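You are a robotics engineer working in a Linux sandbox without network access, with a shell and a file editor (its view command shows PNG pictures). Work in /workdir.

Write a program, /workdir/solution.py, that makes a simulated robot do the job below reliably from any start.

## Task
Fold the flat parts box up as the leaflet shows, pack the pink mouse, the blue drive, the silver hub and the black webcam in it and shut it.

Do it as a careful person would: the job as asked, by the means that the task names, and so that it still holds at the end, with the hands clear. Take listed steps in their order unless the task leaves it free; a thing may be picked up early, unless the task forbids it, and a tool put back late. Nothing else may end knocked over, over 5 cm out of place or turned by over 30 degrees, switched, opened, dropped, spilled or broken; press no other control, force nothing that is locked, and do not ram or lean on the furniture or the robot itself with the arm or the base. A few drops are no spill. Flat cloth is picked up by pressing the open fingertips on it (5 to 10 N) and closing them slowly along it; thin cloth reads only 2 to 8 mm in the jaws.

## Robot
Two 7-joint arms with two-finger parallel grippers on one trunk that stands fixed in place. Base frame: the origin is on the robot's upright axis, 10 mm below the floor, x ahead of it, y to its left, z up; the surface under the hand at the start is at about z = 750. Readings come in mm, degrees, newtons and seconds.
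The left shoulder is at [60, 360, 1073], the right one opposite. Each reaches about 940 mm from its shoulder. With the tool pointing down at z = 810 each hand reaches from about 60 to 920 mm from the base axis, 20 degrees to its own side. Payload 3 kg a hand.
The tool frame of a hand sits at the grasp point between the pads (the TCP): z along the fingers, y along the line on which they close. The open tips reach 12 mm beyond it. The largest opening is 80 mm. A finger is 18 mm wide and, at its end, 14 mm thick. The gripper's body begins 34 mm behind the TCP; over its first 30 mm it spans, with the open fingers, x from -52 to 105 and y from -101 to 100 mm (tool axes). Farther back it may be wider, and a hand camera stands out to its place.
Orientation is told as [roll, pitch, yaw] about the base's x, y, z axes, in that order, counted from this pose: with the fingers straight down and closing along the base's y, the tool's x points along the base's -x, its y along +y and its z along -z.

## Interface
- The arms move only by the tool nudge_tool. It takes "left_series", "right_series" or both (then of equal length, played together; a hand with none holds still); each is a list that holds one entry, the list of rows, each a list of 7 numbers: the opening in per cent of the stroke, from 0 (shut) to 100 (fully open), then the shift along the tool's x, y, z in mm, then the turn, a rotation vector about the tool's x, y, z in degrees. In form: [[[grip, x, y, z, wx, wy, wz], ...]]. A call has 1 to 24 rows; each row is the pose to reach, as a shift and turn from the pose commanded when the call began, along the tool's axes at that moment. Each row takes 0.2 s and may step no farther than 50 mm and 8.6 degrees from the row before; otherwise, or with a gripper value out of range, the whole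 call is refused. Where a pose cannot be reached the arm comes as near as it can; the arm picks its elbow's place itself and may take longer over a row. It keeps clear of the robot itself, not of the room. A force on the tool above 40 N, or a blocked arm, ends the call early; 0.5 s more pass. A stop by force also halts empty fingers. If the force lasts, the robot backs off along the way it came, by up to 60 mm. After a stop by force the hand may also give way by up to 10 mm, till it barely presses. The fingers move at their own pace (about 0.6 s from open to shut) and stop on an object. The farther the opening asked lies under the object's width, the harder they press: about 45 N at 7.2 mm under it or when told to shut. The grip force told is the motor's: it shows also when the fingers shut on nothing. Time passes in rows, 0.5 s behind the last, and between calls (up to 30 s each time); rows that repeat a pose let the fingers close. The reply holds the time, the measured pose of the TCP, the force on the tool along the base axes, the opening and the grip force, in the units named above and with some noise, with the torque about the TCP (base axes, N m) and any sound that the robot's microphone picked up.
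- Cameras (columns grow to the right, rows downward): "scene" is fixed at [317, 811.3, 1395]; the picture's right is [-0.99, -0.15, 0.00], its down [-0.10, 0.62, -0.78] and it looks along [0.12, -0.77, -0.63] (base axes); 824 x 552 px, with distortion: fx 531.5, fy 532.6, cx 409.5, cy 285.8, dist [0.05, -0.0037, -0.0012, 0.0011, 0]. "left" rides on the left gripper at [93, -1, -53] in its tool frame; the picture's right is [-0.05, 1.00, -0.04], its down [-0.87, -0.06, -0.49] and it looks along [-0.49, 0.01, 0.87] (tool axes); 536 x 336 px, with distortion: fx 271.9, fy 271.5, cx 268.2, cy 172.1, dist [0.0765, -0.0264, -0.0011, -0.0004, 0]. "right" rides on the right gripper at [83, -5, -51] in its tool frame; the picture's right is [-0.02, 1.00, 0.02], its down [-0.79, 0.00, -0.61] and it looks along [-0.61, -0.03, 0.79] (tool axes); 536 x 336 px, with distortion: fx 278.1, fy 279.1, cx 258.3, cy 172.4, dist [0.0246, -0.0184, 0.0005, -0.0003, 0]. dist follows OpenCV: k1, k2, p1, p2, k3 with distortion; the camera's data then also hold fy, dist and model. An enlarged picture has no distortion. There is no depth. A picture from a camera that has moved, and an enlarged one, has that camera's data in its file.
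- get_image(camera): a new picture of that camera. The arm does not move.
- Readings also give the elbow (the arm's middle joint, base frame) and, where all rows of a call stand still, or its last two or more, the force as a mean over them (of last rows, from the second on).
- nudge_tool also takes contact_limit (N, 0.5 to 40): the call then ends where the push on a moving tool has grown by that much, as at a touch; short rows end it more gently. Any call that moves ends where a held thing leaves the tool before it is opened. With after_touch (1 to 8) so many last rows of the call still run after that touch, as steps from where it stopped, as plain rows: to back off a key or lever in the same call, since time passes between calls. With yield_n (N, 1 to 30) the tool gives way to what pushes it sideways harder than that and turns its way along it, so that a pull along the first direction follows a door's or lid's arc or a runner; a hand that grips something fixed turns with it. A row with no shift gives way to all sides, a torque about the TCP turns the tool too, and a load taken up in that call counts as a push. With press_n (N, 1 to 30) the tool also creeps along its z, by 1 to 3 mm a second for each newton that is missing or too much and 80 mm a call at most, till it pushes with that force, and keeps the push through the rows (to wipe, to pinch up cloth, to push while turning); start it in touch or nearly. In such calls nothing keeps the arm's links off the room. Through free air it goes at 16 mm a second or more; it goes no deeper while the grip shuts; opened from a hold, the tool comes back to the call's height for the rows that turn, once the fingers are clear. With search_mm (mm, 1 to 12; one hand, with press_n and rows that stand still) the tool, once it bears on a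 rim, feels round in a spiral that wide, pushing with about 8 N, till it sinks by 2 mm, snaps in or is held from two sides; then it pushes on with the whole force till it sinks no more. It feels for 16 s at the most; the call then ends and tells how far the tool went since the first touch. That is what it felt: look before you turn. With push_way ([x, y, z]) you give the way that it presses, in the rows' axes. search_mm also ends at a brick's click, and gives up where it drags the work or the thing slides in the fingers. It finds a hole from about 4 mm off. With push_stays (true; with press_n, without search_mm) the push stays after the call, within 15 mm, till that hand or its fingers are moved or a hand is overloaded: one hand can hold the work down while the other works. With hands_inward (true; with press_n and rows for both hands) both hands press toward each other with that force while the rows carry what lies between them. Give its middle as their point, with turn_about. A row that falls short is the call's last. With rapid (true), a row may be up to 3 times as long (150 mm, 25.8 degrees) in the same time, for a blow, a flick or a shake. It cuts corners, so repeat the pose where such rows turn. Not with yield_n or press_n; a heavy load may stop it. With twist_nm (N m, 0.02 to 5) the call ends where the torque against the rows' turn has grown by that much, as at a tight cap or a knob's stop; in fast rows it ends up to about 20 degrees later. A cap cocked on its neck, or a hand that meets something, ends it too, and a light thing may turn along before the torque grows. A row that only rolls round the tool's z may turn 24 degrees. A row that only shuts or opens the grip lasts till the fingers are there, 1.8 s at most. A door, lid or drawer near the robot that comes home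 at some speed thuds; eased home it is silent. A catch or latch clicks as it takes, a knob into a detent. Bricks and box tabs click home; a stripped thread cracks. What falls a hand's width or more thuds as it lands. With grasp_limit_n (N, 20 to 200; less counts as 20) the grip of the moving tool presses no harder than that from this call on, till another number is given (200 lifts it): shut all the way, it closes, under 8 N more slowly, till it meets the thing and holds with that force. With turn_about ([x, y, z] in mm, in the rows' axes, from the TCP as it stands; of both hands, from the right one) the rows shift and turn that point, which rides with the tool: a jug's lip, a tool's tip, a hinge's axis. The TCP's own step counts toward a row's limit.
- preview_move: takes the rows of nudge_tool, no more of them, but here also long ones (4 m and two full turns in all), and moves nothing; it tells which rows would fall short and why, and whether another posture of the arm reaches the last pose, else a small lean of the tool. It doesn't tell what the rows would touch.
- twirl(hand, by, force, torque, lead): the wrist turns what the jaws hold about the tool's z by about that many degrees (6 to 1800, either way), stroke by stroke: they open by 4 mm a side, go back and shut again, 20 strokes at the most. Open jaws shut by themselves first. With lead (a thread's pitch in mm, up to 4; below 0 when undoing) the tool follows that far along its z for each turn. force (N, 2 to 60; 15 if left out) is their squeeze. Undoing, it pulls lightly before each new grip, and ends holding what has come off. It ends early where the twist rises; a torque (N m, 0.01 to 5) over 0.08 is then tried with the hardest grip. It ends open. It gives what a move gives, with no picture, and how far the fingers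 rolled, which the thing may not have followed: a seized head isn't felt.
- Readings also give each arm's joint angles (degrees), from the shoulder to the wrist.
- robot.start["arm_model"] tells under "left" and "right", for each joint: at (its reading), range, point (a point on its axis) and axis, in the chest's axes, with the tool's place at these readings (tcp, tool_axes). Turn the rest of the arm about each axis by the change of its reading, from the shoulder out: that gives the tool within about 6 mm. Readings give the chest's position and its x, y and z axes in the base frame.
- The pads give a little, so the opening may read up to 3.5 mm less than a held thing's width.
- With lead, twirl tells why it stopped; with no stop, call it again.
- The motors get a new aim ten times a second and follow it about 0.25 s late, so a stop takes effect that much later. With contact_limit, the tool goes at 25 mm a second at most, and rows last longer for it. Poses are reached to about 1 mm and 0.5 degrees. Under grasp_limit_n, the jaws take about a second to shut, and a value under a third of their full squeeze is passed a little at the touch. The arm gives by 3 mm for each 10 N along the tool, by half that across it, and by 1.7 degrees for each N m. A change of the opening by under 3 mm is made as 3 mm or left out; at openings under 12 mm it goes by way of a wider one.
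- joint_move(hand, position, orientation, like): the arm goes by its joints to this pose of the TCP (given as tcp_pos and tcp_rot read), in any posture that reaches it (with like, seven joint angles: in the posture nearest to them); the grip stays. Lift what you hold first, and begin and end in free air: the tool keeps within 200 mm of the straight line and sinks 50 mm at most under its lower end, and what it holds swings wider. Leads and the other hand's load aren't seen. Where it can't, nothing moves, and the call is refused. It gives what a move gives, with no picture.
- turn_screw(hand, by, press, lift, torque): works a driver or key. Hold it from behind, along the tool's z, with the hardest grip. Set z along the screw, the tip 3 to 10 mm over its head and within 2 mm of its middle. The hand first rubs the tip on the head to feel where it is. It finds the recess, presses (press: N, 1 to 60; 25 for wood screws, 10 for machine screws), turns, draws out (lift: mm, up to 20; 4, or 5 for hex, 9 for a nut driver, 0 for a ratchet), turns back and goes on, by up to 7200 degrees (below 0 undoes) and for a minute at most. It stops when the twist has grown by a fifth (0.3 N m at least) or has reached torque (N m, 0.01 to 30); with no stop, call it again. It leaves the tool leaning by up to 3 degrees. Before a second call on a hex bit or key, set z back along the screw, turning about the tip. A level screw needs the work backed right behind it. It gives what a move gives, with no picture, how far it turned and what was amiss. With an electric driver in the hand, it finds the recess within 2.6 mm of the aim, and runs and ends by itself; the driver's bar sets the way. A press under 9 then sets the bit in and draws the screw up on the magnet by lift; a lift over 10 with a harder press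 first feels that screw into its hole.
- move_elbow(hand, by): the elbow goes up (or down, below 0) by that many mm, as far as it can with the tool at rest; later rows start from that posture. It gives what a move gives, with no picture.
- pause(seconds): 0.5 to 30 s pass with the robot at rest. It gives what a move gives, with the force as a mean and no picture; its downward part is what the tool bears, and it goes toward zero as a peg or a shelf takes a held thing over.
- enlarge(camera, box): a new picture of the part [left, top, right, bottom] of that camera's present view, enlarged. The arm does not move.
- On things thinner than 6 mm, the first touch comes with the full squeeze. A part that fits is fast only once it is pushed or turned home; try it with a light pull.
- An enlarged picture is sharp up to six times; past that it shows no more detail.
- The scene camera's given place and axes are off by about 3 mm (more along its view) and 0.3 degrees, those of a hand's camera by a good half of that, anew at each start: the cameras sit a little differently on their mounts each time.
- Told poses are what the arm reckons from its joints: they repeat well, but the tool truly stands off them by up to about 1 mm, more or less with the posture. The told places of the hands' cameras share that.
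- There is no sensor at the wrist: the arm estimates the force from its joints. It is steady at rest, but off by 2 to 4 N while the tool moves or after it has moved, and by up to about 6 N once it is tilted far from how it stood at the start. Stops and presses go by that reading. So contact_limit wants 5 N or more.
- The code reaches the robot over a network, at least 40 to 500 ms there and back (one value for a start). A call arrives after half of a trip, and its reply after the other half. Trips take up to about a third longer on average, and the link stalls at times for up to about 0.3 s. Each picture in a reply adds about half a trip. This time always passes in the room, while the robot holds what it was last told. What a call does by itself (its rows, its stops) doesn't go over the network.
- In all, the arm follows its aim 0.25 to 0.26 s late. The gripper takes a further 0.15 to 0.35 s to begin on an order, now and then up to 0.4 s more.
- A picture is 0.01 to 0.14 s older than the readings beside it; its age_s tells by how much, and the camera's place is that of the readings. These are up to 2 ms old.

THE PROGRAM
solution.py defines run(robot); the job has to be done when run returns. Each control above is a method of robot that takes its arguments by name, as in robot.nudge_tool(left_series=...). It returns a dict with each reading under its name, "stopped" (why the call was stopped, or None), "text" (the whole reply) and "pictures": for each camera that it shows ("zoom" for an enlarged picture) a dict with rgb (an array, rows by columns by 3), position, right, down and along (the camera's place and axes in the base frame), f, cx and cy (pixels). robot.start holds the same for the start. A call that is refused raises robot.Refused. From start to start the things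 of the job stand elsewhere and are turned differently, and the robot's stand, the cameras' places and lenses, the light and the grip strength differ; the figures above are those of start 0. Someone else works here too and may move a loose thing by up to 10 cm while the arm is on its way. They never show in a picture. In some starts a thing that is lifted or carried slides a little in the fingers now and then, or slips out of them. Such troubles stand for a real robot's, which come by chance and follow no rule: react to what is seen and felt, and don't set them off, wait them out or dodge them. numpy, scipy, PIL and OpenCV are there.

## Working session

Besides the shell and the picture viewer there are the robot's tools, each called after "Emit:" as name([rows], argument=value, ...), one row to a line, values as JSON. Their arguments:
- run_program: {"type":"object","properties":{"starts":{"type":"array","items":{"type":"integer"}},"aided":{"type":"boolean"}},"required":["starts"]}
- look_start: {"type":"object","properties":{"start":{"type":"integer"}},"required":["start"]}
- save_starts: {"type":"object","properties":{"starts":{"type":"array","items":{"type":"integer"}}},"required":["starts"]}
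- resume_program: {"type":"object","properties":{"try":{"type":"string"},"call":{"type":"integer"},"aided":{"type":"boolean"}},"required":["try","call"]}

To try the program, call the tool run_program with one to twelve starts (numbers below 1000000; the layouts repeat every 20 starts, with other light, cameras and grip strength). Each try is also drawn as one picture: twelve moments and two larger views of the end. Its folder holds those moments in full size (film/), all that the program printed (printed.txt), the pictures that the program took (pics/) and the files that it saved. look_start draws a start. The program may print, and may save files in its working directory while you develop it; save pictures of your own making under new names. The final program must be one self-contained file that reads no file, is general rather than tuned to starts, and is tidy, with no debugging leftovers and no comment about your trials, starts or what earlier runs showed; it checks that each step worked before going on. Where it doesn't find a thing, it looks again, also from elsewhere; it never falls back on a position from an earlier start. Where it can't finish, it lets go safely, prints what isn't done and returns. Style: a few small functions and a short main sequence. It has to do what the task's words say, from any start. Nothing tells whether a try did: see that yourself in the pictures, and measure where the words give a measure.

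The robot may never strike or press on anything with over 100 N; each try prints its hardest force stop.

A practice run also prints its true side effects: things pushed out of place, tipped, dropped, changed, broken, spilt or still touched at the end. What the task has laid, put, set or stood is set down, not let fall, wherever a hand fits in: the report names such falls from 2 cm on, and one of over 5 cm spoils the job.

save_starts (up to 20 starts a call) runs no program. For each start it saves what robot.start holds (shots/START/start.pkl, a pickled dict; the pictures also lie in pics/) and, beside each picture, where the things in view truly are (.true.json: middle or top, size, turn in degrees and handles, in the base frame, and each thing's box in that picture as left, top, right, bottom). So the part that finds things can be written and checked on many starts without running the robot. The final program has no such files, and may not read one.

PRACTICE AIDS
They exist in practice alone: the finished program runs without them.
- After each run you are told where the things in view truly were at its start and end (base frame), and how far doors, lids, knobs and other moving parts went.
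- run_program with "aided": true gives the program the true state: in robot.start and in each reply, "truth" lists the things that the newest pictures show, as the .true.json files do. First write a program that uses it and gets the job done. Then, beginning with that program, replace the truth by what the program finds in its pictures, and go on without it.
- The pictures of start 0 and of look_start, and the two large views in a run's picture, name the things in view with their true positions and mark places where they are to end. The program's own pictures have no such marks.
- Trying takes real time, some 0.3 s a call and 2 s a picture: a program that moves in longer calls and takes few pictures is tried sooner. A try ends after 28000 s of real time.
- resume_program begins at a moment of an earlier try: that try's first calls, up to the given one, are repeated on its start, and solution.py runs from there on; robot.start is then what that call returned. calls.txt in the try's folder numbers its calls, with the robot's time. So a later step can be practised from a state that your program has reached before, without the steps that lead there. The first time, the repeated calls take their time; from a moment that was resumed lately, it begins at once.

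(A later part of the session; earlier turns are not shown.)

Emit:
run_program(starts=[101,105,109,118,106,108,110,111,113,115,116,119], aided=true)

```text
start 101: the program ran to its end; ended at 1432 s after 781 calls; force stops 0; side effects: none; picture: runs/124_start101/film.png
truly, at the start (base frame, mm): flat parts box middle [618.0, 71.0, 736.0], turned 11.0 degrees; pink mouse middle [644.0, -190.0, 749.0], turned 68.0 degrees; flat parts box inside top [618.0, 73.0, 738.0], turned 11.0 degrees; blue drive middle [450.0, -144.0, 744.0], turned -64.0 degrees; silver hub middle [668.0, -310.0, 744.0], turned -136.0 degrees; black webcam middle [473.0, -292.0, 747.0], turned -49.0 degrees; flat parts box back wall middle [598.0, 174.0, 736.0], turned to -0.0 degrees (shut 90.0, open 0.0); flat parts box right back ear middle [720.0, 197.0, 736.0], turned to 0.0 degrees (shut 90.0, open 0.0); box leaflet middle [884.0, 140.0, 867.0], turned -92.0 degrees; flat parts box right side middle [740.0, 95.0, 736.0], turned to 0.0 degrees (shut 90.0, open 0.0); flat parts box lid middle [579.0, 271.0, 736.0], turned to 0.0 degrees (shut 90.0, open 0.0); flat parts box right lid wing middle [691.0, 296.0, 736.0], turned to 0.0 degrees (shut 90.0, open 0.0); flat parts box left back ear middle [477.0, 149.0, 736.0], turned to 0.0 degrees (shut 90.0, open 0.0); flat parts box front wall middle [638.0, -31.0, 736.0], turned to -0.0 degrees (shut 90.0, open 0.0); flat parts box left side middle [496.0, 48.0, 736.0], turned to 0.0 degrees (shut 90.0, open 0.0); flat parts box right front ear middle [760.0, -10.0, 736.0], turned to -0.0 degrees (shut 90.0, open 0.0)
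truly, at the end (base frame, mm): flat parts box inside top [527.0, 111.0, 738.0], turned -7.0 degrees; flat parts box back wall middle [536.0, 191.0, 759.0], turned to 87.4 degrees (shut 90.0, open 0.0)
truly, parts that move: flat parts box back wall turns from 90 (shut) to 0 (open) degrees: -0 at the start, -1.5 to 90.6 on the way, 87.4 at the end; flat parts box right back ear turns from 90 (shut) to 0 (open) degrees: 0 at the start, -76.4 to 167.6 on the way, 89.4 at the end; flat parts box right side turns from 90 (shut) to 0 (open) degrees: 0 at the start, 0 to 161.8 on the way, 90.2 at the end; flat parts box lid turns from 90 (shut) to 0 (open) degrees: 0 at the start, -7.6 to 95.1 on the way, 95.1 at the end; flat parts box right lid wing turns from 90 (shut) to 0 (open) degrees: 0 at the start, 0 to 171.5 on the way, 92.7 at the end; flat parts box left back ear turns from 90 (shut) to 0 (open) degrees: 0 at the start, -71.3 to 135.2 on the way, 89.4 at the end; flat parts box front wall turns from 90 (shut) to 0 (open) degrees: -0 at the start, -0.2 to 91.4 on the way, 89.4 at the end; flat parts box left side turns from 90 (shut) to 0 (open) degrees: 0 at the start, 0 to 160.2 on the way, 90 at the end
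@295 raise_front_ fw=22 ls=75 rs=90 e1,2,1 #313 raise_fro slip R 
@516 bend_panel f bw=5 f=55 l=8 e11bw+6ls-14lfe-38,12!bw+19ls-14lfe-38,10ls-14lfe-38,1ls-14lw-25 R(the flap is not in the fingers) 
@722 shut bw=87 f=84 lbe=89 l=95 e1ls-14lfe-38,shut87+92/1.00 
@781 end

start 105: the program ran to its end; ended at 1272 s after 702 calls; force stops 0; side effects: none; picture: runs/124_start105/film.png
truly, at the start (base frame, mm): flat parts box middle [512.0, 245.0, 739.0], turned -13.0 degrees; pink mouse middle [396.0, -223.0, 754.0], turned 66.0 degrees; flat parts box inside top [513.0, 247.0, 741.0], turned -13.0 degrees; blue drive middle [602.0, -51.0, 746.0], turned 83.0 degrees; silver hub middle [564.0, -283.0, 747.0], turned -108.0 degrees; black webcam middle [495.0, -42.0, 750.0], turned -64.0 degrees; flat parts box back wall middle [535.0, 347.0, 739.0], turned to -0.0 degrees (shut 90.0, open 0.0); flat parts box right side middle [633.0, 218.0, 739.0], turned to 0.0 degrees (shut 90.0, open 0.0); flat parts box right back ear middle [656.0, 319.0, 739.0], turned to 0.0 degrees (shut 90.0, open 0.0); flat parts box front wall middle [489.0, 143.0, 739.0], turned to -0.0 degrees (shut 90.0, open 0.0); flat parts box right front ear middle [610.0, 113.0, 739.0], turned to -0.0 degrees (shut 90.0, open 0.0); flat parts box left side middle [391.0, 272.0, 739.0], turned to -0.0 degrees (shut 90.0, open 0.0); flat parts box wall top middle [484.0, 118.0, 739.0], turned to -0.0 degrees (shut 90.0, open 0.0); flat parts box lid middle [557.0, 443.0, 739.0], turned to 0.0 degrees (shut 90.0, open 0.0); flat parts box left back ear middle [414.0, 373.0, 739.0], turned to 0.0 degrees (shut 90.0, open 0.0); flat parts box right lid wing middle [669.0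, 421.0, 739.0], turned to 0.0 degrees (shut 90.0, open 0.0)
truly, at the end (base frame, mm): flat parts box inside top [525.0, 144.0, 741.0], turned -13.0 degrees; flat parts box back wall middle [543.0, 223.0, 762.0], turned to 87.4 degrees (shut 90.0, open 0.0); flat parts box left lid wing middle [432.0, 169.0, 764.0], turned to 91.9 degrees (shut 90.0, open 0.0); flat parts box left side middle [426.0, 165.0, 762.0], turned to 90.2 degrees (shut 90.0, open 0.0)
truly, parts that move: flat parts box back wall turns from 90 (shut) to 0 (open) degrees: -0 at the start, -1.4 to 90.6 on the way, 87.4 at the end; flat parts box right side turns from 90 (shut) to 0 (open) degrees: 0 at the start, 0 to 162 on the way, 90.3 at the end; flat parts box right back ear turns from 90 (shut) to 0 (open) degrees: 0 at the start, -73.9 to 168 on the way, 89.4 at the end; flat parts box front wall turns from 90 (shut) to 0 (open) degrees: -0 at the start, -0.3 to 90.7 on the way, 89.4 at the end; flat parts box right front ear turns from 90 (shut) to 0 (open) degrees: -0 at the start, -73.7 to 139.4 on the way, 89.6 at the end; flat parts box left side turns from 90 (shut) to 0 (open) degrees: -0 at the start, -0 to 159.3 on the way, 90.2 at the end; flat parts box wall top turns from 90 (shut) to 0 (open) degrees: -0 at the start, -0 to 98.1 on the way, 86.7 at the end; flat parts box lid turns from 90 (shut) to 0 (open) degrees: 0 at the start, -2.6 to 95.2 on the way, 95.1 at the end
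@642 shut bw=87 f=84 lbe=89 l=95 e2,shut87+92/1.00 
@702 end

start 109: the program ran to its end; ended at 1240 s after 724 calls; force stops 0; side effects: none; picture: runs/124_start109/film.png
truly, at the start (base frame, mm): flat parts box middle [434.0, 261.0, 733.0], turned 21.0 degrees; pink mouse middle [483.0, -56.0, 747.0], turned 158.0 degrees; flat parts box inside top [434.0, 263.0, 734.0], turned 21.0 degrees; blue drive middle [576.0, -207.0, 739.0], turned -40.0 degrees; silver hub middle [363.0, -105.0, 740.0], turned 102.0 degrees; black webcam middle [345.0, 20.0, 745.0], turned 89.0 degrees; flat parts box right side middle [550.0, 306.0, 733.0], turned to 0.0 degrees (shut 90.0, open 0.0); flat parts box right front ear middle [588.0, 206.0, 733.0], turned to -0.0 degrees (shut 90.0, open 0.0); flat parts box right back ear middle [513.0, 402.0, 733.0], turned to 0.0 degrees (shut 90.0, open 0.0); flat parts box front wall middle [471.0, 164.0, 733.0], turned to -0.0 degrees (shut 90.0, open 0.0); flat parts box wall top middle [481.0, 140.0, 733.0], turned to -0.0 degrees (shut 90.0, open 0.0); flat parts box back wall middle [397.0, 359.0, 733.0], turned to -0.0 degrees (shut 90.0, open 0.0); flat parts box inner wall middle [490.0, 116.0, 733.0], turned to 0.0 degrees (shut 90.0, open 0.0); box leaflet middle [775.0, 163.0, 864.0], turned -82.0 degrees; flat parts box right lid wing middle [468.0, 495.0, 733.0], turned to 0.0 degrees (shut 90.0, open 0.0); flat parts box left side middle [318.0, 217.0, 733.0], turned to 0.0 degrees (shut 90.0, open 0.0)
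truly, at the end (base frame, mm): flat parts box inside top [435.0, 289.0, 734.0], turned -7.0 degrees; flat parts box back wall middle [445.0, 369.0, 755.0], turned to 87.4 degrees (shut 90.0, open 0.0); flat parts box left back ear middle [369.0, 375.0, 755.0], turned to 89.4 degrees (shut 90.0, open 0.0); flat parts box lid middle [436.0, 294.0, 774.0], turned to 95.1 degrees (shut 90.0, open 0.0); flat parts box left lid wing middle [340.0, 304.0, 757.0], turned to 92.7 degrees (shut 90.0, open 0.0); flat parts box left side middle [334.0, 300.0, 755.0], turned to 90.1 degrees (shut 90.0, open 0.0); flat parts box right side middle [535.0, 274.0, 755.0], turned to 90.3 degrees (shut 90.0, open 0.0); flat parts box wall top middle [424.0, 209.0, 778.0], turned to 86.0 degrees (shut 90.0, open 0.0); flat parts box lid flap middle [426.0, 217.0, 753.0], turned to 84.5 degrees (shut 90.0, open 0.0); flat parts box inner wall middle [425.0, 213.0, 756.0], turned to 93.1 degrees (shut 90.0, open 0.0); flat parts box front wall middle [424.0, 206.0, 755.0], turned to 89.4 degrees (shut 90.0, open 0.0)
truly, parts that move: flat parts box right side turns from 90 (shut) to 0 (open) degrees: 0 at the start, 0 to 162.3 on the way, 90.3 at the end; flat parts box right front ear turns from 90 (shut) to 0 (open) degrees: -0 at the start, -74.8 to 137.1 on the way, 89.6 at the end; flat parts box right back ear turns from 90 (shut) to 0 (open) degrees: 0 at the start, -75 to 165 on the way, 89.4 at the end; flat parts box front wall turns from 90 (shut) to 0 (open) degrees: -0 at the start, -0.6 to 90.7 on the way, 89.4 at the end; flat parts box wall top turns from 90 (shut) to 0 (open) degrees: -0 at the start, -0 to 98 on the way, 86 at the end; flat parts box back wall turns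 from 90 (shut) to 0 (open) degrees: -0 at the start, -1.4 to 90.6 on the way, 87.4 at the end; flat parts box inner wall turns from 90 (shut) to 0 (open) degrees: 0 at the start, 0 to 109 on the way, 93.1 at the end; flat parts box right lid wing turns from 90 (shut) to 0 (open) degrees: 0 at the start, 0 to 166.9 on the way, 92.5 at the end
@620 pack bw ebw(-2,-1,-1),1,pm(-4,2,-83),bd(-1,4,3),sh(0,1,-1),bw!>98(-0,1,2),bw(-2,-1,-1),1,pm(-4,2,-83),bd(-1,4,3),sh(0,1,-1),bw>6(-6,6,-3) R(ack webcam is not in the fingers) 
@664 shut bw=87 f=84 lbe=89 l=95 e1,shut87+92/1.00 
@724 end

start 118: the program ran to its end; ended at 618 s after 288 calls; force stops 0; side effects: none; picture: runs/124_start118/film.png
truly, at the start (base frame, mm): flat parts box middle [489.0, 289.0, 749.0], turned 3.0 degrees; pink mouse middle [360.0, 57.0, 763.0], turned -171.0 degrees; flat parts box inside top [489.0, 291.0, 750.0], turned 3.0 degrees; blue drive middle [541.0, 39.0, 755.0], turned -10.0 degrees; silver hub middle [467.0, -138.0, 756.0], turned 119.0 degrees; black webcam middle [627.0, 33.0, 760.0], turned -67.0 degrees; flat parts box right side middle [613.0, 296.0, 749.0], turned to 0.0 degrees (shut 90.0, open 0.0); flat parts box back wall middle [483.0, 394.0, 749.0], turned to -0.0 degrees (shut 90.0, open 0.0); flat parts box right back ear middle [607.0, 400.0, 749.0], turned to 0.0 degrees (shut 90.0, open 0.0); flat parts box inner wall middle [497.0, 134.0, 749.0], turned to 0.0 degrees (shut 90.0, open 0.0); flat parts box wall top middle [496.0, 159.0, 749.0], turned to -0.0 degrees (shut 90.0, open 0.0); flat parts box front wall middle [494.0, 185.0, 749.0], turned to -0.0 degrees (shut 90.0, open 0.0); flat parts box right front ear middle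 [618.0, 189.0, 749.0], turned to -0.0 degrees (shut 90.0, open 0.0); flat parts box lid middle [478.0, 492.0, 749.0], turned to 0.0 degrees (shut 90.0, open 0.0); flat parts box right lid wing middle [592.0, 501.0, 749.0], turned to 0.0 degrees (shut 90.0, open 0.0); flat parts box left side middle [365.0, 283.0, 749.0], turned to 0.0 degrees (shut 90.0, open 0.0)
truly, at the end (base frame, mm): flat parts box middle [489.0, 306.0, 749.0], turned 21.0 degrees; pink mouse middle [360.0, 57.0, 763.0], turned -171.0 degrees; flat parts box inside top [489.0, 308.0, 750.0], turned 21.0 degrees; blue drive middle [541.0, 39.0, 755.0], turned -10.0 degrees; silver hub middle [467.0, -138.0, 756.0], turned 119.0 degrees; black webcam middle [627.0, 33.0, 760.0], turned -67.0 degrees; flat parts box right back ear middle [561.0, 441.0, 771.0], turned to -33.4 degrees (shut 90.0, open 0.0); flat parts box right side middle [584.0, 343.0, 771.0], turned to 90.0 degrees (shut 90.0, open 0.0); flat parts box back wall middle [451.0, 404.0, 749.0], turned to 0.0 degrees (shut 90.0, open 0.0); flat parts box right front ear middle [636.0, 254.0, 771.0], turned to -33.2 degrees (shut 90.0, open 0.0); flat parts box right lid wing middle [521.0, 540.0, 750.0], turned to 3.1 degrees (shut 90.0, open 0.0); flat parts box lid middle [415.0, 496.0, 749.0], turned to -0.0 degrees (shut 90.0, open 0.0); flat parts box front wall middle [527.0, 209.0, 749.0], turned to -0.0 degrees (shut 90.0, open 0.0); flat parts box left side middle [392.0, 268.0, 771.0], turned to 81.4 degrees (shut 90.0, open 0.0); flat parts box left front ear middle [447.0, 205.0, 775.0], turned to 88.6 degrees (shut 90.0, open 0.0); flat parts box wall top middle [537.0, 185.0, 749.0], turned to 0.7 degrees (shut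 90.0, open 0.0)
truly, parts that move: flat parts box right side turns from 90 (shut) to 0 (open) degrees: 0 at the start, 0 to 160.8 on the way, 90 at the end; flat parts box back wall turns from 90 (shut) to 0 (open) degrees: -0 at the start, -0.4 to 5.4 on the way, 0 at the end; flat parts box right back ear turns from 90 (shut) to 0 (open) degrees: 0 at the start, -68.4 to 0.8 on the way, -33.4 at the end; flat parts box inner wall turns from 90 (shut) to 0 (open) degrees: 0 at the start, 0 to 0.2 on the way, 0.2 at the end; flat parts box wall top turns from 90 (shut) to 0 (open) degrees: -0 at the start, -0 to 0.7 on the way, 0.7 at the end; flat parts box front wall turns from 90 (shut) to 0 (open) degrees: -0 at the start, -0.5 to 0.3 on the way, -0 at the end; flat parts box right front ear turns from 90 (shut) to 0 (open) degrees: -0 at the start, -68.1 to 0.4 on the way, -33.2 at the end; flat parts box lid turns from 90 (shut) to 0 (open) degrees: 0 at the start, 0 to 0.2 on the way, -0 at the end
@206 fold_ear rfe e2,2,2,3 R(no hand finds room) R(no hand finds room) R(no hand finds room) R(no hand finds room) FAIL no hand finds room
@288 end

start 106: the program ran to its end; ended at 1209 s after 705 calls; force stops 0; side effects: none; picture: runs/124_start106/film.png
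truly, at the start (base frame, mm): flat parts box middle [587.0, 218.0, 747.0], turned -11.0 degrees; pink mouse middle [399.0, -247.0, 760.0], turned 4.0 degrees; flat parts box inside top [587.0, 220.0, 749.0], turned -11.0 degrees; blue drive middle [555.0, -117.0, 754.0], turned -115.0 degrees; silver hub middle [470.0, -36.0, 755.0], turned -119.0 degrees; black webcam middle [652.0, -151.0, 759.0], turned -47.0 degrees; flat parts box back wall middle [608.0, 320.0, 747.0], turned to -0.0 degrees (shut 90.0, open 0.0); flat parts box left back ear middle [486.0, 344.0, 747.0], turned to 0.0 degrees (shut 90.0, open 0.0); flat parts box lid middle [627.0, 417.0, 747.0], turned to 0.0 degrees (shut 90.0, open 0.0); flat parts box right back ear middle [729.0, 295.0, 747.0], turned to 0.0 degrees (shut 90.0, open 0.0); flat parts box left side middle [465.0, 242.0, 747.0], turned to 0.0 degrees (shut 90.0, open 0.0); flat parts box right side middle [709.0, 193.0, 747.0], turned to 0.0 degrees (shut 90.0, open 0.0); flat parts box left lid wing middle [516.0, 443.0, 747.0], turned to 0.0 degrees (shut 90.0, open 0.0); flat parts box right lid wing middle [740.0, 398.0, 747.0], turned to 0.0 degrees (shut 90.0, open 0.0); flat parts box front wall middle [567.0, 116.0, 747.0], turned to -0.0 degrees (shut 90.0, open 0.0); flat parts box wall top middle [561.0, 90.0, 747.0], turned to -0.0 degrees (shut 90.0, open 0.0)
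truly, at the end (base frame, mm): flat parts box middle [536.0, 143.0, 747.0], turned -12.0 degrees; flat parts box inside top [536.0, 145.0, 749.0], turned -12.0 degrees; flat parts box back wall middle [553.0, 224.0, 770.0], turned to 87.4 degrees (shut 90.0, open 0.0); flat parts box left lid wing middle [443.0, 168.0, 772.0], turned to 92.9 degrees (shut 90.0, open 0.0); flat parts box left side middle [436.0, 164.0, 770.0], turned to 90.5 degrees (shut 90.0, open 0.0)
truly, parts that move: flat parts box back wall turns from 90 (shut) to 0 (open) degrees: -0 at the start, -1.4 to 90.6 on the way, 87.4 at the end; flat parts box left back ear turns from 90 (shut) to 0 (open) degrees: 0 at the start, -70.4 to 137.6 on the way, 89.4 at the end; flat parts box lid turns from 90 (shut) to 0 (open) degrees: 0 at the start, -2.5 to 95.1 on the way, 95.1 at the end; flat parts box right back ear turns from 90 (shut) to 0 (open) degrees: 0 at the start, -76.8 to 167 on the way, 89.4 at the end; flat parts box left side turns from 90 (shut) to 0 (open) degrees: 0 at the start, 0 to 159.9 on the way, 90.5 at the end; flat parts box right side turns from 90 (shut) to 0 (open) degrees: 0 at the start, 0 to 162.3 on the way, 90.1 at the end; flat parts box left lid wing turns from 90 (shut) to 0 (open) degrees: 0 at the start, 0 to 167.1 on the way, 92.9 at the end; flat parts box right lid wing turns from 90 (shut) to 0 (open) degrees: 0 at the start, 0 to 168.3 on the way, 92.5 at the end
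@325 roll_front_w fw=89 iw=98 rfe=90 wt=81 e2 #353 let_go slip #358 rock_home slip 
@645 shut bw=87 f=84 iw=90 lbe=89 l=95 wt=89 e0,shut87+91/1.00 
@705 end

start 108: the program ran to its end; ended at 1405 s after 790 calls; force stops 0; side effects: none; picture: runs/124_start108/film.png
truly, at the start (base frame, mm): flat parts box middle [523.0, 68.0, 740.0], turned -2.0 degrees; pink mouse middle [435.0, -171.0, 755.0], turned -10.0 degrees; flat parts box inside top [523.0, 70.0, 741.0], turned -2.0 degrees; blue drive middle [351.0, -318.0, 747.0], turned -82.0 degrees; silver hub middle [607.0, -319.0, 747.0], turned 142.0 degrees; black webcam middle [309.0, -136.0, 752.0], turned -48.0 degrees; flat parts box back wall middle [527.0, 172.0, 740.0], turned to -0.0 degrees (shut 90.0, open 0.0); flat parts box front wall middle [519.0, -36.0, 740.0], turned to -0.0 degrees (shut 90.0, open 0.0); flat parts box right side middle [647.0, 64.0, 740.0], turned to 0.0 degrees (shut 90.0, open 0.0); flat parts box left side middle [399.0, 73.0, 740.0], turned to 0.0 degrees (shut 90.0, open 0.0); flat parts box wall top middle [518.0, -62.0, 740.0], turned to -0.0 degrees (shut 90.0, open 0.0); flat parts box right back ear middle [650.0, 167.0, 740.0], turned to 0.0 degrees (shut 90.0, open 0.0); flat parts box left back ear middle [403.0, 176.0, 740.0], turned to 0.0 degrees (shut 90.0, open 0.0); flat parts box inner wall middle [517.0, -87.0, 740.0], turned to 0.0 degrees (shut 90.0, open 0.0); flat parts box right front ear middle [643.0, -43.0, 740.0], turned to -0.0 degrees (shut 90.0, open 0.0); flat parts box left front ear middle [395.0, -34.0, 740.0], turned to -0.0 degrees (shut 90.0, open 0.0)
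truly, at the end (base frame, mm): flat parts box inside top [497.0, 167.0, 741.0], turned -7.0 degrees; flat parts box back wall middle [507.0, 248.0, 763.0], turned to 87.3 degrees (shut 90.0, open 0.0); flat parts box lid middle [497.0, 173.0, 782.0], turned to 95.1 degrees (shut 90.0, open 0.0); flat parts box left lid wing middle [401.0, 183.0, 764.0], turned to 92.0 degrees (shut 90.0, open 0.0); flat parts box left side middle [396.0, 178.0, 763.0], turned to 90.0 degrees (shut 90.0, open 0.0)
truly, parts that move: flat parts box back wall turns from 90 (shut) to 0 (open) degrees: -0 at the start, -1.5 to 90.6 on the way, 87.3 at the end; flat parts box front wall turns from 90 (shut) to 0 (open) degrees: -0 at the start, -0.4 to 91.2 on the way, 89.4 at the end; flat parts box right side turns from 90 (shut) to 0 (open) degrees: 0 at the start, 0 to 162.3 on the way, 90.2 at the end; flat parts box left side turns from 90 (shut) to 0 (open) degrees: 0 at the start, 0 to 160.4 on the way, 90 at the end; flat parts box wall top turns from 90 (shut) to 0 (open) degrees: -0 at the start, -0 to 98.3 on the way, 86.2 at the end; flat parts box right back ear turns from 90 (shut) to 0 (open) degrees: 0 at the start, -78 to 164.3 on the way, 89.4 at the end; flat parts box left back ear turns from 90 (shut) to 0 (open) degrees: 0 at the start, -71.9 to 138.9 on the way, 89.4 at the end; flat parts box inner wall turns from 90 (shut) to 0 (open) degrees: 0 at the start, 0 to 109.7 on the way, 92.9 at the end
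@37 raise_left_s ls=66 e1,1,2,1 R(the left side springs back) 
@309 fold_ear rbe rbe=87 rs=80 e1lfe+38,2lfe+38,1 #326 descend touch R 
@586 fold_wing rw rw=92 e1ls-14,2ls-14 #607 fold_wing slip #608 fold_wing slip 
@729 shut bw=87 f=84 l=95 e1ls-14lfe-38,shut87+91/1.00 
@790 end

start 110: the program ran to its end; ended at 1356 s after 772 calls; force stops 0; side effects: none; picture: runs/124_start110/film.png
truly, at the start (base frame, mm): flat parts box middle [521.0, 248.0, 749.0], turned 30.0 degrees; pink mouse middle [505.0, -234.0, 763.0], turned -170.0 degrees; flat parts box inside top [520.0, 249.0, 751.0], turned 30.0 degrees; blue drive middle [659.0, -190.0, 756.0], turned -14.0 degrees; silver hub middle [554.0, -19.0, 757.0], turned 27.0 degrees; black webcam middle [678.0, 35.0, 762.0], turned -118.0 degrees; flat parts box back wall middle [468.0, 338.0, 749.0], turned to -0.0 degrees (shut 90.0, open 0.0); flat parts box left back ear middle [362.0, 274.0, 749.0], turned to 0.0 degrees (shut 90.0, open 0.0); flat parts box left side middle [414.0, 185.0, 749.0], turned to 0.0 degrees (shut 90.0, open 0.0); flat parts box lid middle [418.0, 423.0, 749.0], turned to -0.0 degrees (shut 90.0, open 0.0); flat parts box left lid wing middle [318.0, 368.0, 749.0], turned to 0.0 degrees (shut 90.0, open 0.0); flat parts box right back ear middle [575.0, 400.0, 749.0], turned to 0.0 degrees (shut 90.0, open 0.0); flat parts box front wall middle [574.0, 158.0, 749.0], turned to -0.0 degrees (shut 90.0, open 0.0); flat parts box right side middle [628.0, 311.0, 749.0], turned to 0.0 degrees (shut 90.0, open 0.0); flat parts box left front ear middle [468.0, 93.0, 749.0], turned to -0.0 degrees (shut 90.0, open 0.0); flat parts box right lid wing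 middle [515.0, 483.0, 749.0], turned to 0.0 degrees (shut 90.0, open 0.0)
truly, at the end (base frame, mm): flat parts box middle [532.0, 143.0, 749.0], turned -12.0 degrees; pink mouse middle [480.0, 135.0, 766.0], turned -153.0 degrees; flat parts box inside top [532.0, 145.0, 751.0], turned -12.0 degrees; blue drive middle [522.0, 196.0, 759.0], turned -11.0 degrees; silver hub middle [593.0, 156.0, 760.0], turned 104.0 degrees; black webcam middle [556.0, 109.0, 765.0], turned -58.0 degrees; flat parts box wall top middle [515.0, 67.0, 794.0], turned to 85.9 degrees (shut 90.0, open 0.0); flat parts box inner wall middle [516.0, 70.0, 773.0], turned to 93.2 degrees (shut 90.0, open 0.0); flat parts box front wall middle [514.0, 63.0, 772.0], turned to 89.4 degrees (shut 90.0, open 0.0); flat parts box right side middle [631.0, 121.0, 772.0], turned to 90.5 degrees (shut 90.0, open 0.0); flat parts box left side middle [433.0, 165.0, 772.0], turned to 90.6 degrees (shut 90.0, open 0.0); flat parts box right back ear middle [623.0, 204.0, 771.0], turned to 87.6 degrees (shut 90.0, open 0.0); flat parts box left back ear middle [475.0, 238.0, 771.0], turned to 86.4 degrees (shut 90.0, open 0.0); flat parts box back wall middle [554.0, 245.0, 753.0], turned to 10.0 degrees (shut 90.0, open 0.0); flat parts box lid middle [575.0, 340.0, 769.0], turned to -0.9 degrees (shut 90.0, open 0.0); flat parts box right lid wing middle [670.0, 320.0, 787.0], turned to 92.2 degrees (shut 90.0, open 0.0)
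truly, parts that move: flat parts box back wall turns from 90 (shut) to 0 (open) degrees: -0 at the start, -1.4 to 82.3 on the way, 10 at the end; flat parts box left back ear turns from 90 (shut) to 0 (open) degrees: 0 at the start, -70.6 to 137.8 on the way, 86.4 at the end; flat parts box left side turns from 90 (shut) to 0 (open) degrees: 0 at the start, 0 to 159.9 on the way, 90.6 at the end; flat parts box lid turns from 90 (shut) to 0 (open) degrees: -0 at the start, -2.4 to 10.2 on the way, -0.9 at the end; flat parts box left lid wing turns from 90 (shut) to 0 (open) degrees: 0 at the start, 0 to 169.7 on the way, 94.3 at the end; flat parts box right back ear turns from 90 (shut) to 0 (open) degrees: 0 at the start, -75.9 to 166.4 on the way, 87.6 at the end; flat parts box front wall turns from 90 (shut) to 0 (open) degrees: -0 at the start, -0 to 90.8 on the way, 89.4 at the end; flat parts box right side turns from 90 (shut) to 0 (open) degrees: 0 at the start, 0 to 162.4 on the way, 90.5 at the end
@319 roll_front_w fw=89 iw=97 rfe=90 wt=82 e1 #351 rock_home slip 
@584 pack bd ebd(1,0,1),1,pm(-5,-0,-86),bd>39(-1,-0,1),bd(-1,-0,1),0,pm(-5,-0,-86),bd(-1,4,3) #594 carry slip R(blue drive is not in the fingers) 
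@649 pack bw ebw(-2,1,-1),0,pm(-2,1,-86),bd(-2,6,3),sh(-1,2,-0),bw!>17(-3,17,-14),bw>19(5,1,1),bw(5,1,1),bw(4,7,-2),1,pm(-5,1,-86),bd>10(-1,5,3),sh>8(-2,3,-1),bw>14(-4,8,1),bw>14(8,1,1),bw(8,1,1),bw>7(5,8,-2),1,pm(-5,1,-86),bd(-1,8,-2),sh(-1,2,-1),bw>38(-5,8,-1),bw>14(6,1,2),bw(5,2,2),bw(4,7,-1),1,pm(-5,1,-87),bd(-1,6,4),sh(-1,2,-1),bw>12(-6,8,2) R(black webcam is not in its place) #685 descend touch #696 drag_clea t
@772 end

start 111: the program ran to its end; ended at 1327 s after 716 calls; force stops 0; side effects: none; picture: runs/124_start111/film.png
truly, at the start (base frame, mm): flat parts box middle [573.0, 190.0, 733.0], turned 10.0 degrees; pink mouse middle [528.0, -129.0, 747.0], turned -86.0 degrees; flat parts box inside top [573.0, 192.0, 735.0], turned 10.0 degrees; blue drive middle [747.0, -191.0, 740.0], turned -134.0 degrees; silver hub middle [471.0, -184.0, 741.0], turned 165.0 degrees; black webcam middle [502.0, -36.0, 744.0], turned -43.0 degrees; flat parts box back wall middle [555.0, 293.0, 733.0], turned to -0.0 degrees (shut 90.0, open 0.0); flat parts box lid middle [538.0, 390.0, 733.0], turned to 0.0 degrees (shut 90.0, open 0.0); flat parts box right back ear middle [677.0, 313.0, 733.0], turned to 0.0 degrees (shut 90.0, open 0.0); flat parts box left back ear middle [433.0, 271.0, 733.0], turned to 0.0 degrees (shut 90.0, open 0.0); flat parts box right side middle [695.0, 211.0, 733.0], turned to 0.0 degrees (shut 90.0, open 0.0); flat parts box left side middle [451.0, 168.0, 733.0], turned to 0.0 degrees (shut 90.0, open 0.0); flat parts box right lid wing middle [650.0, 413.0, 733.0], turned to 0.0 degrees (shut 90.0, open 0.0); flat parts box left lid wing middle [425.0, 373.0, 733.0], turned to 0.0 degrees (shut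 90.0, open 0.0); flat parts box front wall middle [591.0, 87.0, 733.0], turned to -0.0 degrees (shut 90.0, open 0.0); flat parts box lid flap middle [521.0, 483.0, 733.0], turned to 0.0 degrees (shut 90.0, open 0.0)
truly, at the end (base frame, mm): flat parts box inside top [528.0, 143.0, 735.0], turned -6.0 degrees; flat parts box back wall middle [537.0, 224.0, 756.0], turned to 87.4 degrees (shut 90.0, open 0.0)
truly, parts that move: flat parts box back wall turns from 90 (shut) to 0 (open) degrees: -0 at the start, -1.5 to 90.6 on the way, 87.4 at the end; flat parts box lid turns from 90 (shut) to 0 (open) degrees: 0 at the start, -2.4 to 95.1 on the way, 95.1 at the end; flat parts box right back ear turns from 90 (shut) to 0 (open) degrees: 0 at the start, -77.8 to 166.9 on the way, 89.4 at the end; flat parts box left back ear turns from 90 (shut) to 0 (open) degrees: 0 at the start, -72.2 to 137.2 on the way, 89.4 at the end; flat parts box right side turns from 90 (shut) to 0 (open) degrees: 0 at the start, 0 to 162.1 on the way, 90.1 at the end; flat parts box left side turns from 90 (shut) to 0 (open) degrees: 0 at the start, 0 to 160.4 on the way, 90.5 at the end; flat parts box right lid wing turns from 90 (shut) to 0 (open) degrees: 0 at the start, 0 to 169.8 on the way, 93.6 at the end; flat parts box left lid wing turns from 90 (shut) to 0 (open) degrees: 0 at the start, 0 to 169.4 on the way, 93.1 at the end
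@581 pack bd ebd(-1,0,1),1,pm(2,-1,-89),bd>22(-2,1,2),bd(-2,1,-1),1,pm(4,-2,-83),bd>6(1,-5,4) #591 carry slip R(blue drive is not in the fingers) 
@656 shut bw=87 f=84 lbe=89 l=95 e2,shut87+92/1.00 
@716 end

start 113: the program ran to its end; ended at 1442 s after 806 calls; force stops 0; side effects: none; picture: runs/124_start113/film.png
truly, at the start (base frame, mm): flat parts box middle [526.0, 209.0, 736.0], turned 0.0 degrees; pink mouse middle [547.0, -215.0, 749.0], turned -137.0 degrees; flat parts box inside top [526.0, 211.0, 737.0], turned 0.0 degrees; blue drive middle [591.0, -72.0, 743.0], turned 83.0 degrees; silver hub middle [462.0, -30.0, 743.0], turned -172.0 degrees; black webcam middle [462.0, -137.0, 747.0], turned 110.0 degrees; flat parts box right side middle [650.0, 209.0, 736.0], turned to 0.0 degrees (shut 90.0, open 0.0); flat parts box right back ear middle [650.0, 312.0, 736.0], turned to 0.0 degrees (shut 90.0, open 0.0); flat parts box back wall middle [527.0, 314.0, 736.0], turned to -0.0 degrees (shut 90.0, open 0.0); flat parts box right lid wing middle [641.0, 415.0, 736.0], turned to 0.0 degrees (shut 90.0, open 0.0); flat parts box right front ear middle [649.0, 102.0, 736.0], turned to -0.0 degrees (shut 90.0, open 0.0); flat parts box lid middle [527.0, 413.0, 736.0], turned to 0.0 degrees (shut 90.0, open 0.0); flat parts box front wall middle [525.0, 105.0, 736.0], turned to -0.0 degrees (shut 90.0, open 0.0); box leaflet middle [861.0, 247.0, 867.0], turned -88.0 degrees; flat parts box wall top middle [525.0, 79.0, 736.0], turned to -0.0 degrees (shut 90.0, open 0.0); flat parts box left side middle [402.0, 210.0, 736.0], turned to 0.0 degrees (shut 90.0, open 0.0)
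truly, at the end (base frame, mm): flat parts box inside top [522.0, 102.0, 737.0], turned -3.0 degrees; flat parts box back wall middle [527.0, 183.0, 758.0], turned to 87.4 degrees (shut 90.0, open 0.0)
truly, parts that move: flat parts box right side turns from 90 (shut) to 0 (open) degrees: 0 at the start, 0 to 162 on the way, 89.9 at the end; flat parts box right back ear turns from 90 (shut) to 0 (open) degrees: 0 at the start, -77.2 to 164.5 on the way, 89.4 at the end; flat parts box back wall turns from 90 (shut) to 0 (open) degrees: -0 at the start, -1.5 to 90.6 on the way, 87.4 at the end; flat parts box right lid wing turns from 90 (shut) to 0 (open) degrees: 0 at the start, 0 to 171 on the way, 94.1 at the end; flat parts box right front ear turns from 90 (shut) to 0 (open) degrees: -0 at the start, -76.6 to 139.6 on the way, 89.6 at the end; flat parts box lid turns from 90 (shut) to 0 (open) degrees: 0 at the start, -3.5 to 95.1 on the way, 95.1 at the end; flat parts box front wall turns from 90 (shut) to 0 (open) degrees: -0 at the start, -0.4 to 91.6 on the way, 89.4 at the end; flat parts box wall top turns from 90 (shut) to 0 (open) degrees: -0 at the start, -0 to 98.1 on the way, 83 at the end
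@439 bend_panel lw bw=22 lw=41 l=10 e12ls-15lfe-36,11!ls-15lfe-36,12ls-15lfe-36,1rw-13l-10ls-15lfe-36 R( left wing is not in the fingers) 
@503 bend_panel f bw=5 f=56 e11bw+16ls-15lfe-36,11!bw+17ls-15lfe-36,11ls-15lfe-36,2ls-15lw-31 R(the flap is not in the fingers) 
@667 pack sh esh(-2,0,-1),1ls-15lfe-36,pm(2,1,89),bd(-4,-2,-4),sh>24(-1,-1,-1),1ls-15lfe-36,pm(2,1,89),bd(-4,-2,-4),sh>24(0,0,-1),sh(-2,0,-1),2ls-15lfe-36,pm(-1,1,-88),bd(1,-6,2),sh(2,-1,-1) #678 drag_clea touch R(no hand finds room) #696 drag_clea touch R(no hand finds room) 
@747 shut bw=87 f=84 lbe=89 l=95 e3ls-15lfe-36,shut87+91/1.00 
@806 end

start 115: the program ran to its end; ended at 1286 s after 694 calls; force stops 0; side effects: none; picture: runs/124_start115/film.png
truly, at the start (base frame, mm): flat parts box middle [583.0, 200.0, 748.0], turned 56.0 degrees; pink mouse middle [664.0, -153.0, 760.0], turned 27.0 degrees; flat parts box inside top [581.0, 201.0, 749.0], turned 56.0 degrees; blue drive middle [748.0, -90.0, 755.0], turned -114.0 degrees; silver hub middle [642.0, -46.0, 756.0], turned 67.0 degrees; black webcam middle [508.0, -176.0, 759.0], turned 42.0 degrees; flat parts box back wall middle [497.0, 259.0, 748.0], turned to -0.0 degrees (shut 90.0, open 0.0); flat parts box lid middle [415.0, 315.0, 748.0], turned to -0.0 degrees (shut 90.0, open 0.0); flat parts box left back ear middle [427.0, 156.0, 748.0], turned to 0.0 degrees (shut 90.0, open 0.0); flat parts box right back ear middle [567.0, 361.0, 748.0], turned to 0.0 degrees (shut 90.0, open 0.0); flat parts box left side middle [513.0, 97.0, 748.0], turned to 0.0 degrees (shut 90.0, open 0.0); flat parts box left lid wing middle [348.0, 222.0, 748.0], turned to 0.0 degrees (shut 90.0, open 0.0); flat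 parts box right side middle [653.0, 302.0, 748.0], turned to -0.0 degrees (shut 90.0, open 0.0); flat parts box right lid wing middle [477.0, 411.0, 748.0], turned to 0.0 degrees (shut 90.0, open 0.0); flat parts box front wall middle [669.0, 141.0, 748.0], turned to -0.0 degrees (shut 90.0, open 0.0); flat parts box lid flap middle [337.0, 368.0, 748.0], turned to -0.0 degrees (shut 90.0, open 0.0)
truly, at the end (base frame, mm): flat parts box inside top [554.0, 149.0, 749.0], turned -6.0 degrees; flat parts box back wall middle [562.0, 230.0, 770.0], turned to 87.4 degrees (shut 90.0, open 0.0); flat parts box left lid wing middle [458.0, 162.0, 772.0], turned to 92.6 degrees (shut 90.0, open 0.0)
truly, parts that move: flat parts box back wall turns from 90 (shut) to 0 (open) degrees: -0 at the start, -1.4 to 90.6 on the way, 87.4 at the end; flat parts box lid turns from 90 (shut) to 0 (open) degrees: -0 at the start, -2.4 to 95.1 on the way, 95.1 at the end; flat parts box left back ear turns from 90 (shut) to 0 (open) degrees: 0 at the start, -70.6 to 138.4 on the way, 89.4 at the end; flat parts box right back ear turns from 90 (shut) to 0 (open) degrees: 0 at the start, -77.9 to 161.3 on the way, 89.4 at the end; flat parts box left side turns from 90 (shut) to 0 (open) degrees: 0 at the start, 0 to 159.9 on the way, 90.1 at the end; flat parts box left lid wing turns from 90 (shut) to 0 (open) degrees: 0 at the start, 0 to 168.9 on the way, 92.6 at the end; flat parts box right side turns from 90 (shut) to 0 (open) degrees: -0 at the start, -0 to 162.3 on the way, 90.3 at the end; flat parts box right lid wing turns from 90 (shut) to 0 (open) degrees: 0 at the start, 0 to 167.1 on the way, 92.3 at the end
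@634 shut bw=87 f=84 l=95 e0,shut87+92/1.00 
@694 end

start 116: the program ran to its end; ended at 1359 s after 766 calls; force stops 2, the hardest at 42 N; side effects: none; picture: runs/124_start116/film.png
truly, at the start (base frame, mm): flat parts box middle [560.0, 222.0, 746.0], turned 36.0 degrees; pink mouse middle [633.0, -204.0, 759.0], turned -68.0 degrees; flat parts box inside top [559.0, 223.0, 747.0], turned 36.0 degrees; blue drive middle [522.0, -35.0, 753.0], turned -16.0 degrees; silver hub middle [666.0, -88.0, 754.0], turned 84.0 degrees; black webcam middle [490.0, -149.0, 757.0], turned -169.0 degrees; flat parts box back wall middle [500.0, 307.0, 746.0], turned to -0.0 degrees (shut 90.0, open 0.0); flat parts box left back ear middle [399.0, 234.0, 746.0], turned to 0.0 degrees (shut 90.0, open 0.0); flat parts box left side middle [459.0, 150.0, 746.0], turned to 0.0 degrees (shut 90.0, open 0.0); flat parts box lid middle [442.0, 387.0, 746.0], turned to 0.0 degrees (shut 90.0, open 0.0); flat parts box front wall middle [621.0, 137.0, 746.0], turned to -0.0 degrees (shut 90.0, open 0.0); flat parts box left lid wing middle [347.0, 323.0, 746.0], turned to 0.0 degrees (shut 90.0, open 0.0); flat parts box right back ear middle [601.0, 378.0, 746.0], turned to 0.0 degrees (shut 90.0, open 0.0); flat parts box right side middle [661.0, 294.0, 746.0], turned to 0.0 degrees (shut 90.0, open 0.0); flat parts box left front ear middle [521.0, 63.0, 746.0], turned to -0.0 degrees (shut 90.0, open 0.0); flat parts box wall top middle [636.0, 116.0, 746.0], turned to -0.0 degrees (shut 90.0, open 0.0)
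truly, at the end (base frame, mm): flat parts box inside top [507.0, 120.0, 747.0], turned -5.0 degrees; flat parts box back wall middle [513.0, 201.0, 769.0], turned to 87.3 degrees (shut 90.0, open 0.0)
truly, parts that move: flat parts box back wall turns from 90 (shut) to 0 (open) degrees: -0 at the start, -1.4 to 90.6 on the way, 87.3 at the end; flat parts box left back ear turns from 90 (shut) to 0 (open) degrees: 0 at the start, -64.4 to 138.2 on the way, 89.4 at the end; flat parts box left side turns from 90 (shut) to 0 (open) degrees: 0 at the start, 0 to 157.5 on the way, 90.5 at the end; flat parts box lid turns from 90 (shut) to 0 (open) degrees: 0 at the start, -2.5 to 95.1 on the way, 95.1 at the end; flat parts box front wall turns from 90 (shut) to 0 (open) degrees: -0 at the start, -0.2 to 90.8 on the way, 89.4 at the end; flat parts box left lid wing turns from 90 (shut) to 0 (open) degrees: 0 at the start, 0 to 169.9 on the way, 91 at the end; flat parts box right back ear turns from 90 (shut) to 0 (open) degrees: 0 at the start, -73.7 to 166.8 on the way, 89.4 at the end; flat parts box right side turns from 90 (shut) to 0 (open) degrees: 0 at the start, 0 to 162 on the way, 90.3 at the end
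@140 flatten_side ls lbe=-32 lfe=-31 ls=92 e1,1lbe+31,2 #163 flatten_s 42 N  R 
@344 roll_front_w fw=89 iw=99 rfe=90 wt=80 e1 #372 let_go slip 
@646 pack bw ebw(0,1,-1),bw>55(-2,2,1),1,pm(-1,-1,90),bd(3,1,0),sh(3,2,2),bw>22(2,2,1),bw(2,2,1),2,pm(-1,-1,-87),bd(-1,3,3),sh(-1,4,-1),bw(2,-4,0) #655 descend 40 N  #666 drag_clea touch R 
@698 shut bw=87 f=84 l=95 e2,2,shut87+92/1.00 #706 descend touch R 
@766 end

start 119: the program ran to its end; ended at 1229 s after 696 calls; force stops 0; side effects: none; picture: runs/124_start119/film.png
truly, at the start (base frame, mm): flat parts box middle [489.0, 233.0, 746.0], turned -5.0 degrees; pink mouse middle [491.0, -108.0, 761.0], turned -3.0 degrees; flat parts box inside top [489.0, 235.0, 748.0], turned -5.0 degrees; blue drive middle [434.0, 4.0, 753.0], turned -40.0 degrees; silver hub middle [394.0, -79.0, 753.0], turned -39.0 degrees; black webcam middle [662.0, -43.0, 758.0], turned -126.0 degrees; flat parts box back wall middle [498.0, 337.0, 746.0], turned to -0.0 degrees (shut 90.0, open 0.0); flat parts box lid middle [507.0, 436.0, 746.0], turned to 0.0 degrees (shut 90.0, open 0.0); flat parts box left back ear middle [375.0, 347.0, 746.0], turned to 0.0 degrees (shut 90.0, open 0.0); flat parts box left lid wing middle [394.0, 449.0, 746.0], turned to 0.0 degrees (shut 90.0, open 0.0); flat parts box right back ear middle [622.0, 325.0, 746.0], turned to 0.0 degrees (shut 90.0, open 0.0); flat parts box left side middle [365.0, 244.0, 746.0], turned to 0.0 degrees (shut 90.0, open 0.0); flat parts box right lid wing middle [621.0, 428.0, 746.0], turned to 0.0 degrees (shut 90.0, open 0.0); flat parts box right side middle [613.0, 222.0, 746.0], turned to 0.0 degrees (shut 90.0, open 0.0); flat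 parts box lid flap middle [516.0, 530.0, 746.0], turned to 0.0 degrees (shut 90.0, open 0.0); flat parts box front wall middle [480.0, 129.0, 746.0], turned to -0.0 degrees (shut 90.0, open 0.0)
truly, at the end (base frame, mm): flat parts box inside top [509.0, 165.0, 748.0], turned -4.0 degrees; flat parts box back wall middle [514.0, 246.0, 769.0], turned to 87.4 degrees (shut 90.0, open 0.0); flat parts box lid middle [509.0, 170.0, 788.0], turned to 95.1 degrees (shut 90.0, open 0.0); flat parts box left lid wing middle [413.0, 175.0, 771.0], turned to 93.8 degrees (shut 90.0, open 0.0); flat parts box left side middle [407.0, 171.0, 769.0], turned to 90.5 degrees (shut 90.0, open 0.0)
truly, parts that move: flat parts box back wall turns from 90 (shut) to 0 (open) degrees: -0 at the start, -1.5 to 90.6 on the way, 87.4 at the end; flat parts box lid turns from 90 (shut) to 0 (open) degrees: 0 at the start, -2.3 to 95.1 on the way, 95.1 at the end; flat parts box left back ear turns from 90 (shut) to 0 (open) degrees: 0 at the start, -72 to 138.3 on the way, 89.4 at the end; flat parts box left lid wing turns from 90 (shut) to 0 (open) degrees: 0 at the start, 0 to 170.5 on the way, 93.8 at the end; flat parts box right back ear turns from 90 (shut) to 0 (open) degrees: 0 at the start, -74.7 to 167.1 on the way, 89.4 at the end; flat parts box left side turns from 90 (shut) to 0 (open) degrees: 0 at the start, 0 to 160.3 on the way, 90.5 at the end; flat parts box right lid wing turns from 90 (shut) to 0 (open) degrees: 0 at the start, 0 to 170.3 on the way, 91.5 at the end; flat parts box right side turns from 90 (shut) to 0 (open) degrees: 0 at the start, 0 to 162.2 on the way, 90 at the end
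@317 roll_front_w fw=89 iw=98 rfe=90 wt=81 e3 #345 let_go slip #350 rock_home slip 
@636 shut bw=87 f=84 l=95 e1,shut87+91/1.00 
@696 end
```

```bash
cd /workdir; for s in 101 108 113; do sed -n '6,12p' runs/124_start$s/summary.txt | cut -c1-110; done; grep "pack bw" runs/124_start110/summary.txt | cut -c380-800
```

```text
@150 flatten_side ls lbe=-35 lfe=-34 ls=93 e0,2 
@183 fold_ear lfe lfe=94 e1,1 
@211 fold_ear rfe rfe=87 e1,2 
@238 fold_ear lbe lbe=86 lfe=55 ls=90 e2,0ls+11lfe+43 
@266 fold_ear rbe rbe=89 rs=85 e2lfe+43,1lfe+43 
@295 raise_front_ fw=22 ls=75 rs=90 e1,2,1 #313 raise_fro the held thing left the tool R 
@363 roll_front_w fw=89 iw=99 lfe=90 ls=90 rfe=90 wt=80 e1 
@193 flatten_side ls lbe=-35 lfe=-34 ls=93 rs=90 e2,2 
@226 fold_ear lfe lfe=94 e3,1 
@254 fold_ear rfe rfe=87 e2,2 
@281 fold_ear lbe lbe=87 lfe=55 ls=90 e2,1ls+10lfe+38 
@309 fold_ear rbe rbe=87 rs=80 e1lfe+38,2lfe+38,1 #326 descend the force on the tool changed by as much R 
@373 raise_front_ fw=20 ls=74 rs=90 e2,2 
@402 roll_front_w fw=89 iw=99 lfe=90 ls=90 rfe=90 wt=80 e1 
@142 flatten_side ls lbe=-35 lfe=-34 ls=93 e1,1 
@175 fold_ear lfe lfe=94 e2,1lfe+9 
@203 fold_ear rfe rfe=87 e2,0 
@230 fold_ear lbe lbe=86 lfe=55 ls=90 e3,1ls+9lfe+43 
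@258 fold_ear rbe rbe=87 rs=80 e3lfe+43,2 
@287 raise_front_ fw=22 ls=75 rbe=83 rs=90 e1,1 
@316 roll_front_w fw=89 iw=98 lfe=90 ls=90 rfe=90 wt=82 e0 
lace) #685 descend the force on the tool changed by as much #696 drag_clea the force on the tool changed by as much R #718 descend the force on the tool changed by as much #729 drag_clea the force on the tool changed by as much R #751 descend the force on the tool changed by as much #762 drag_clea the force on the tool changed by as much R FAIL the right arm stopped in row 7 (right hand): the force on the tool cha
```

```bash
cd /workdir && dev/lg 124 113 234 254 | grep -v "way\|rise\|stand_by"; dev/lg 124 113 296 308 | grep "ls=\|lfe="; dev/lg 124 113 326 346 | grep "ls=\|lfe="; grep -h "fold_ear lfe" runs/12[34]_*/summary.txt | cut -d' ' -f4 | tr '\n' ' '
```

```text
#234 views_ove r -102,-48,110 ln0 F0,1,1 g0.0:30N  
#235 LOOK True {'lbe': -37} box-0,-2,+0.6
#236 descend r -102,-48,110 ln30 F-1,1,1 g35.0:0N  box-0,-2,+0.6
#237 descend r -102,-48,109 ln30 F-1,1,1 g35.0:0N  box-0,-2,+0.6
#238 descend r -102,-48,55 ln30 F-1,1,2 g35.0:0N  box-0,-2,+0.6
#239 descend r -102,-48,27 ln30 F-1,0,2 g35.0:0N  box-0,-2,+0.6
#240 take_hold r -102,-48,26 ln30 F-1,1,1 g8.0:0N  box-1,-2,-0.4
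#241 take_hold r -102,-48,26 ln30 F-2,1,3 g2.8:38N  box-0,-2,+0.6 lfe=55 ls=90
#242 grip_card r -102,-48,26 ln30 F-1,2,2 g2.8:38N  box-0,-2,+0.6
#243 reach l -141,74,110 ln20 F4,-2,2 g80.0:0N  
#244 descend l -141,74,110 ln20 F4,-2,2 g0.0:26N  box-0,-2,+0.6
#245 descend l -141,74,110 ln20 F4,-1,2 g0.0:25N  
#246 descend l -141,74,55 ln20 F1,1,-2 g0.0:25N  box-0,-2,+0.6
#247 descend l -141,74,24 ln20 F2,1,-1 g0.0:25N  lbe=-33
#248 fold_ear l -65,62,24 ln20 F1,-1,-3 g0.0:25N  lbe=136
#249 fold_ear l -72,104,24 ln20 F2,-0,-3 g0.0:26N  box-0,-2,+0.6 lbe=86
#250 let_go r -102,-48,26 ln30 F-1,2,1 g31.8:0N  box-0,-2,+0.6
#252 let_go l -72,104,24 ln20 F2,1,-3 g32.0:0N  box-0,-2,+0.6
#305 raise_fro l 102,-21,129 ln24 F2,3,2 g2.8:39N oF-5,-1,13 box+0,-33,-0.4 TILT54 bw=-2 fw=50 lfe=70 ls=68 wt=4
#307 raise_fro l 102,53,27 ln32 F1,-1,0 g2.8:39N  box+0,-2,+0.6 TILT2 bw=2 fw=22 lfe=55 wt=1
#334 roll_fron r -20,-168,50 ln22 F-1,0,1 g30.2:0N  TILT1 fw=43 iw=4 lfe=66 wt=5
#335 roll_fron r -20,-153,60 ln25 F-1,-2,1 g44.0:0N  box-2,+2,-0.6 TILT1 fw=55 iw=6 lfe=74 wt=7
#336 roll_fron r -20,-134,67 ln25 F-1,-2,-1 g44.0:0N  box-2,+2,-0.6 TILT1 fw=70 lfe=81 ls=70 rfe=88
#337 roll_fron r -20,-111,70 ln25 F-1,-1,1 g44.0:0N  box-2,+2,-0.6 TILT1 fw=86 lfe=88
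#338 roll_fron r -20,-94,65 ln25 F-2,-4,3 g43.9:0N  box-0,+4,-0.6 fw=91 iw=12 lfe=95 rfe=104 wt=15
#339 roll_fron r -20,-81,54 ln25 F-4,-4,6 g44.1:0N  box-0,+4,-0.6 lfe=101 ls=76 rfe=110 wt=40
#340 roll_fron r -20,-73,46 ln26 F-3,-8,11 g39.6:0N  box-0,+5,-0.6 ls=83 rfe=113 wt=59
#341 roll_fron r -18,-68,42 ln16 F-2,-6,14 g36.2:0N oF5,6,-1 box-0,+5,-0.6 iw=32 lfe=98 ls=85 rfe=104 wt=64
#342 roll_fron r -19,-65,31 ln0 F-1,0,6 g33.2:0N  box-2,+2,-0.6 iw=28 lfe=90 ls=90 rfe=90 wt=96
lfe=89 lfe=89 lfe=90 lfe=89 lfe=91 lfe=89 lfe=89 lfe=89 lfe=89 lfe=90 lfe=88 lfe=89 lfe=94 lfe=89 lfe=89 lfe=94 lfe=89 lfe=89 lfe=89 lfe=94 lfe=88 lfe=89 lfe=89 lfe=89 
```

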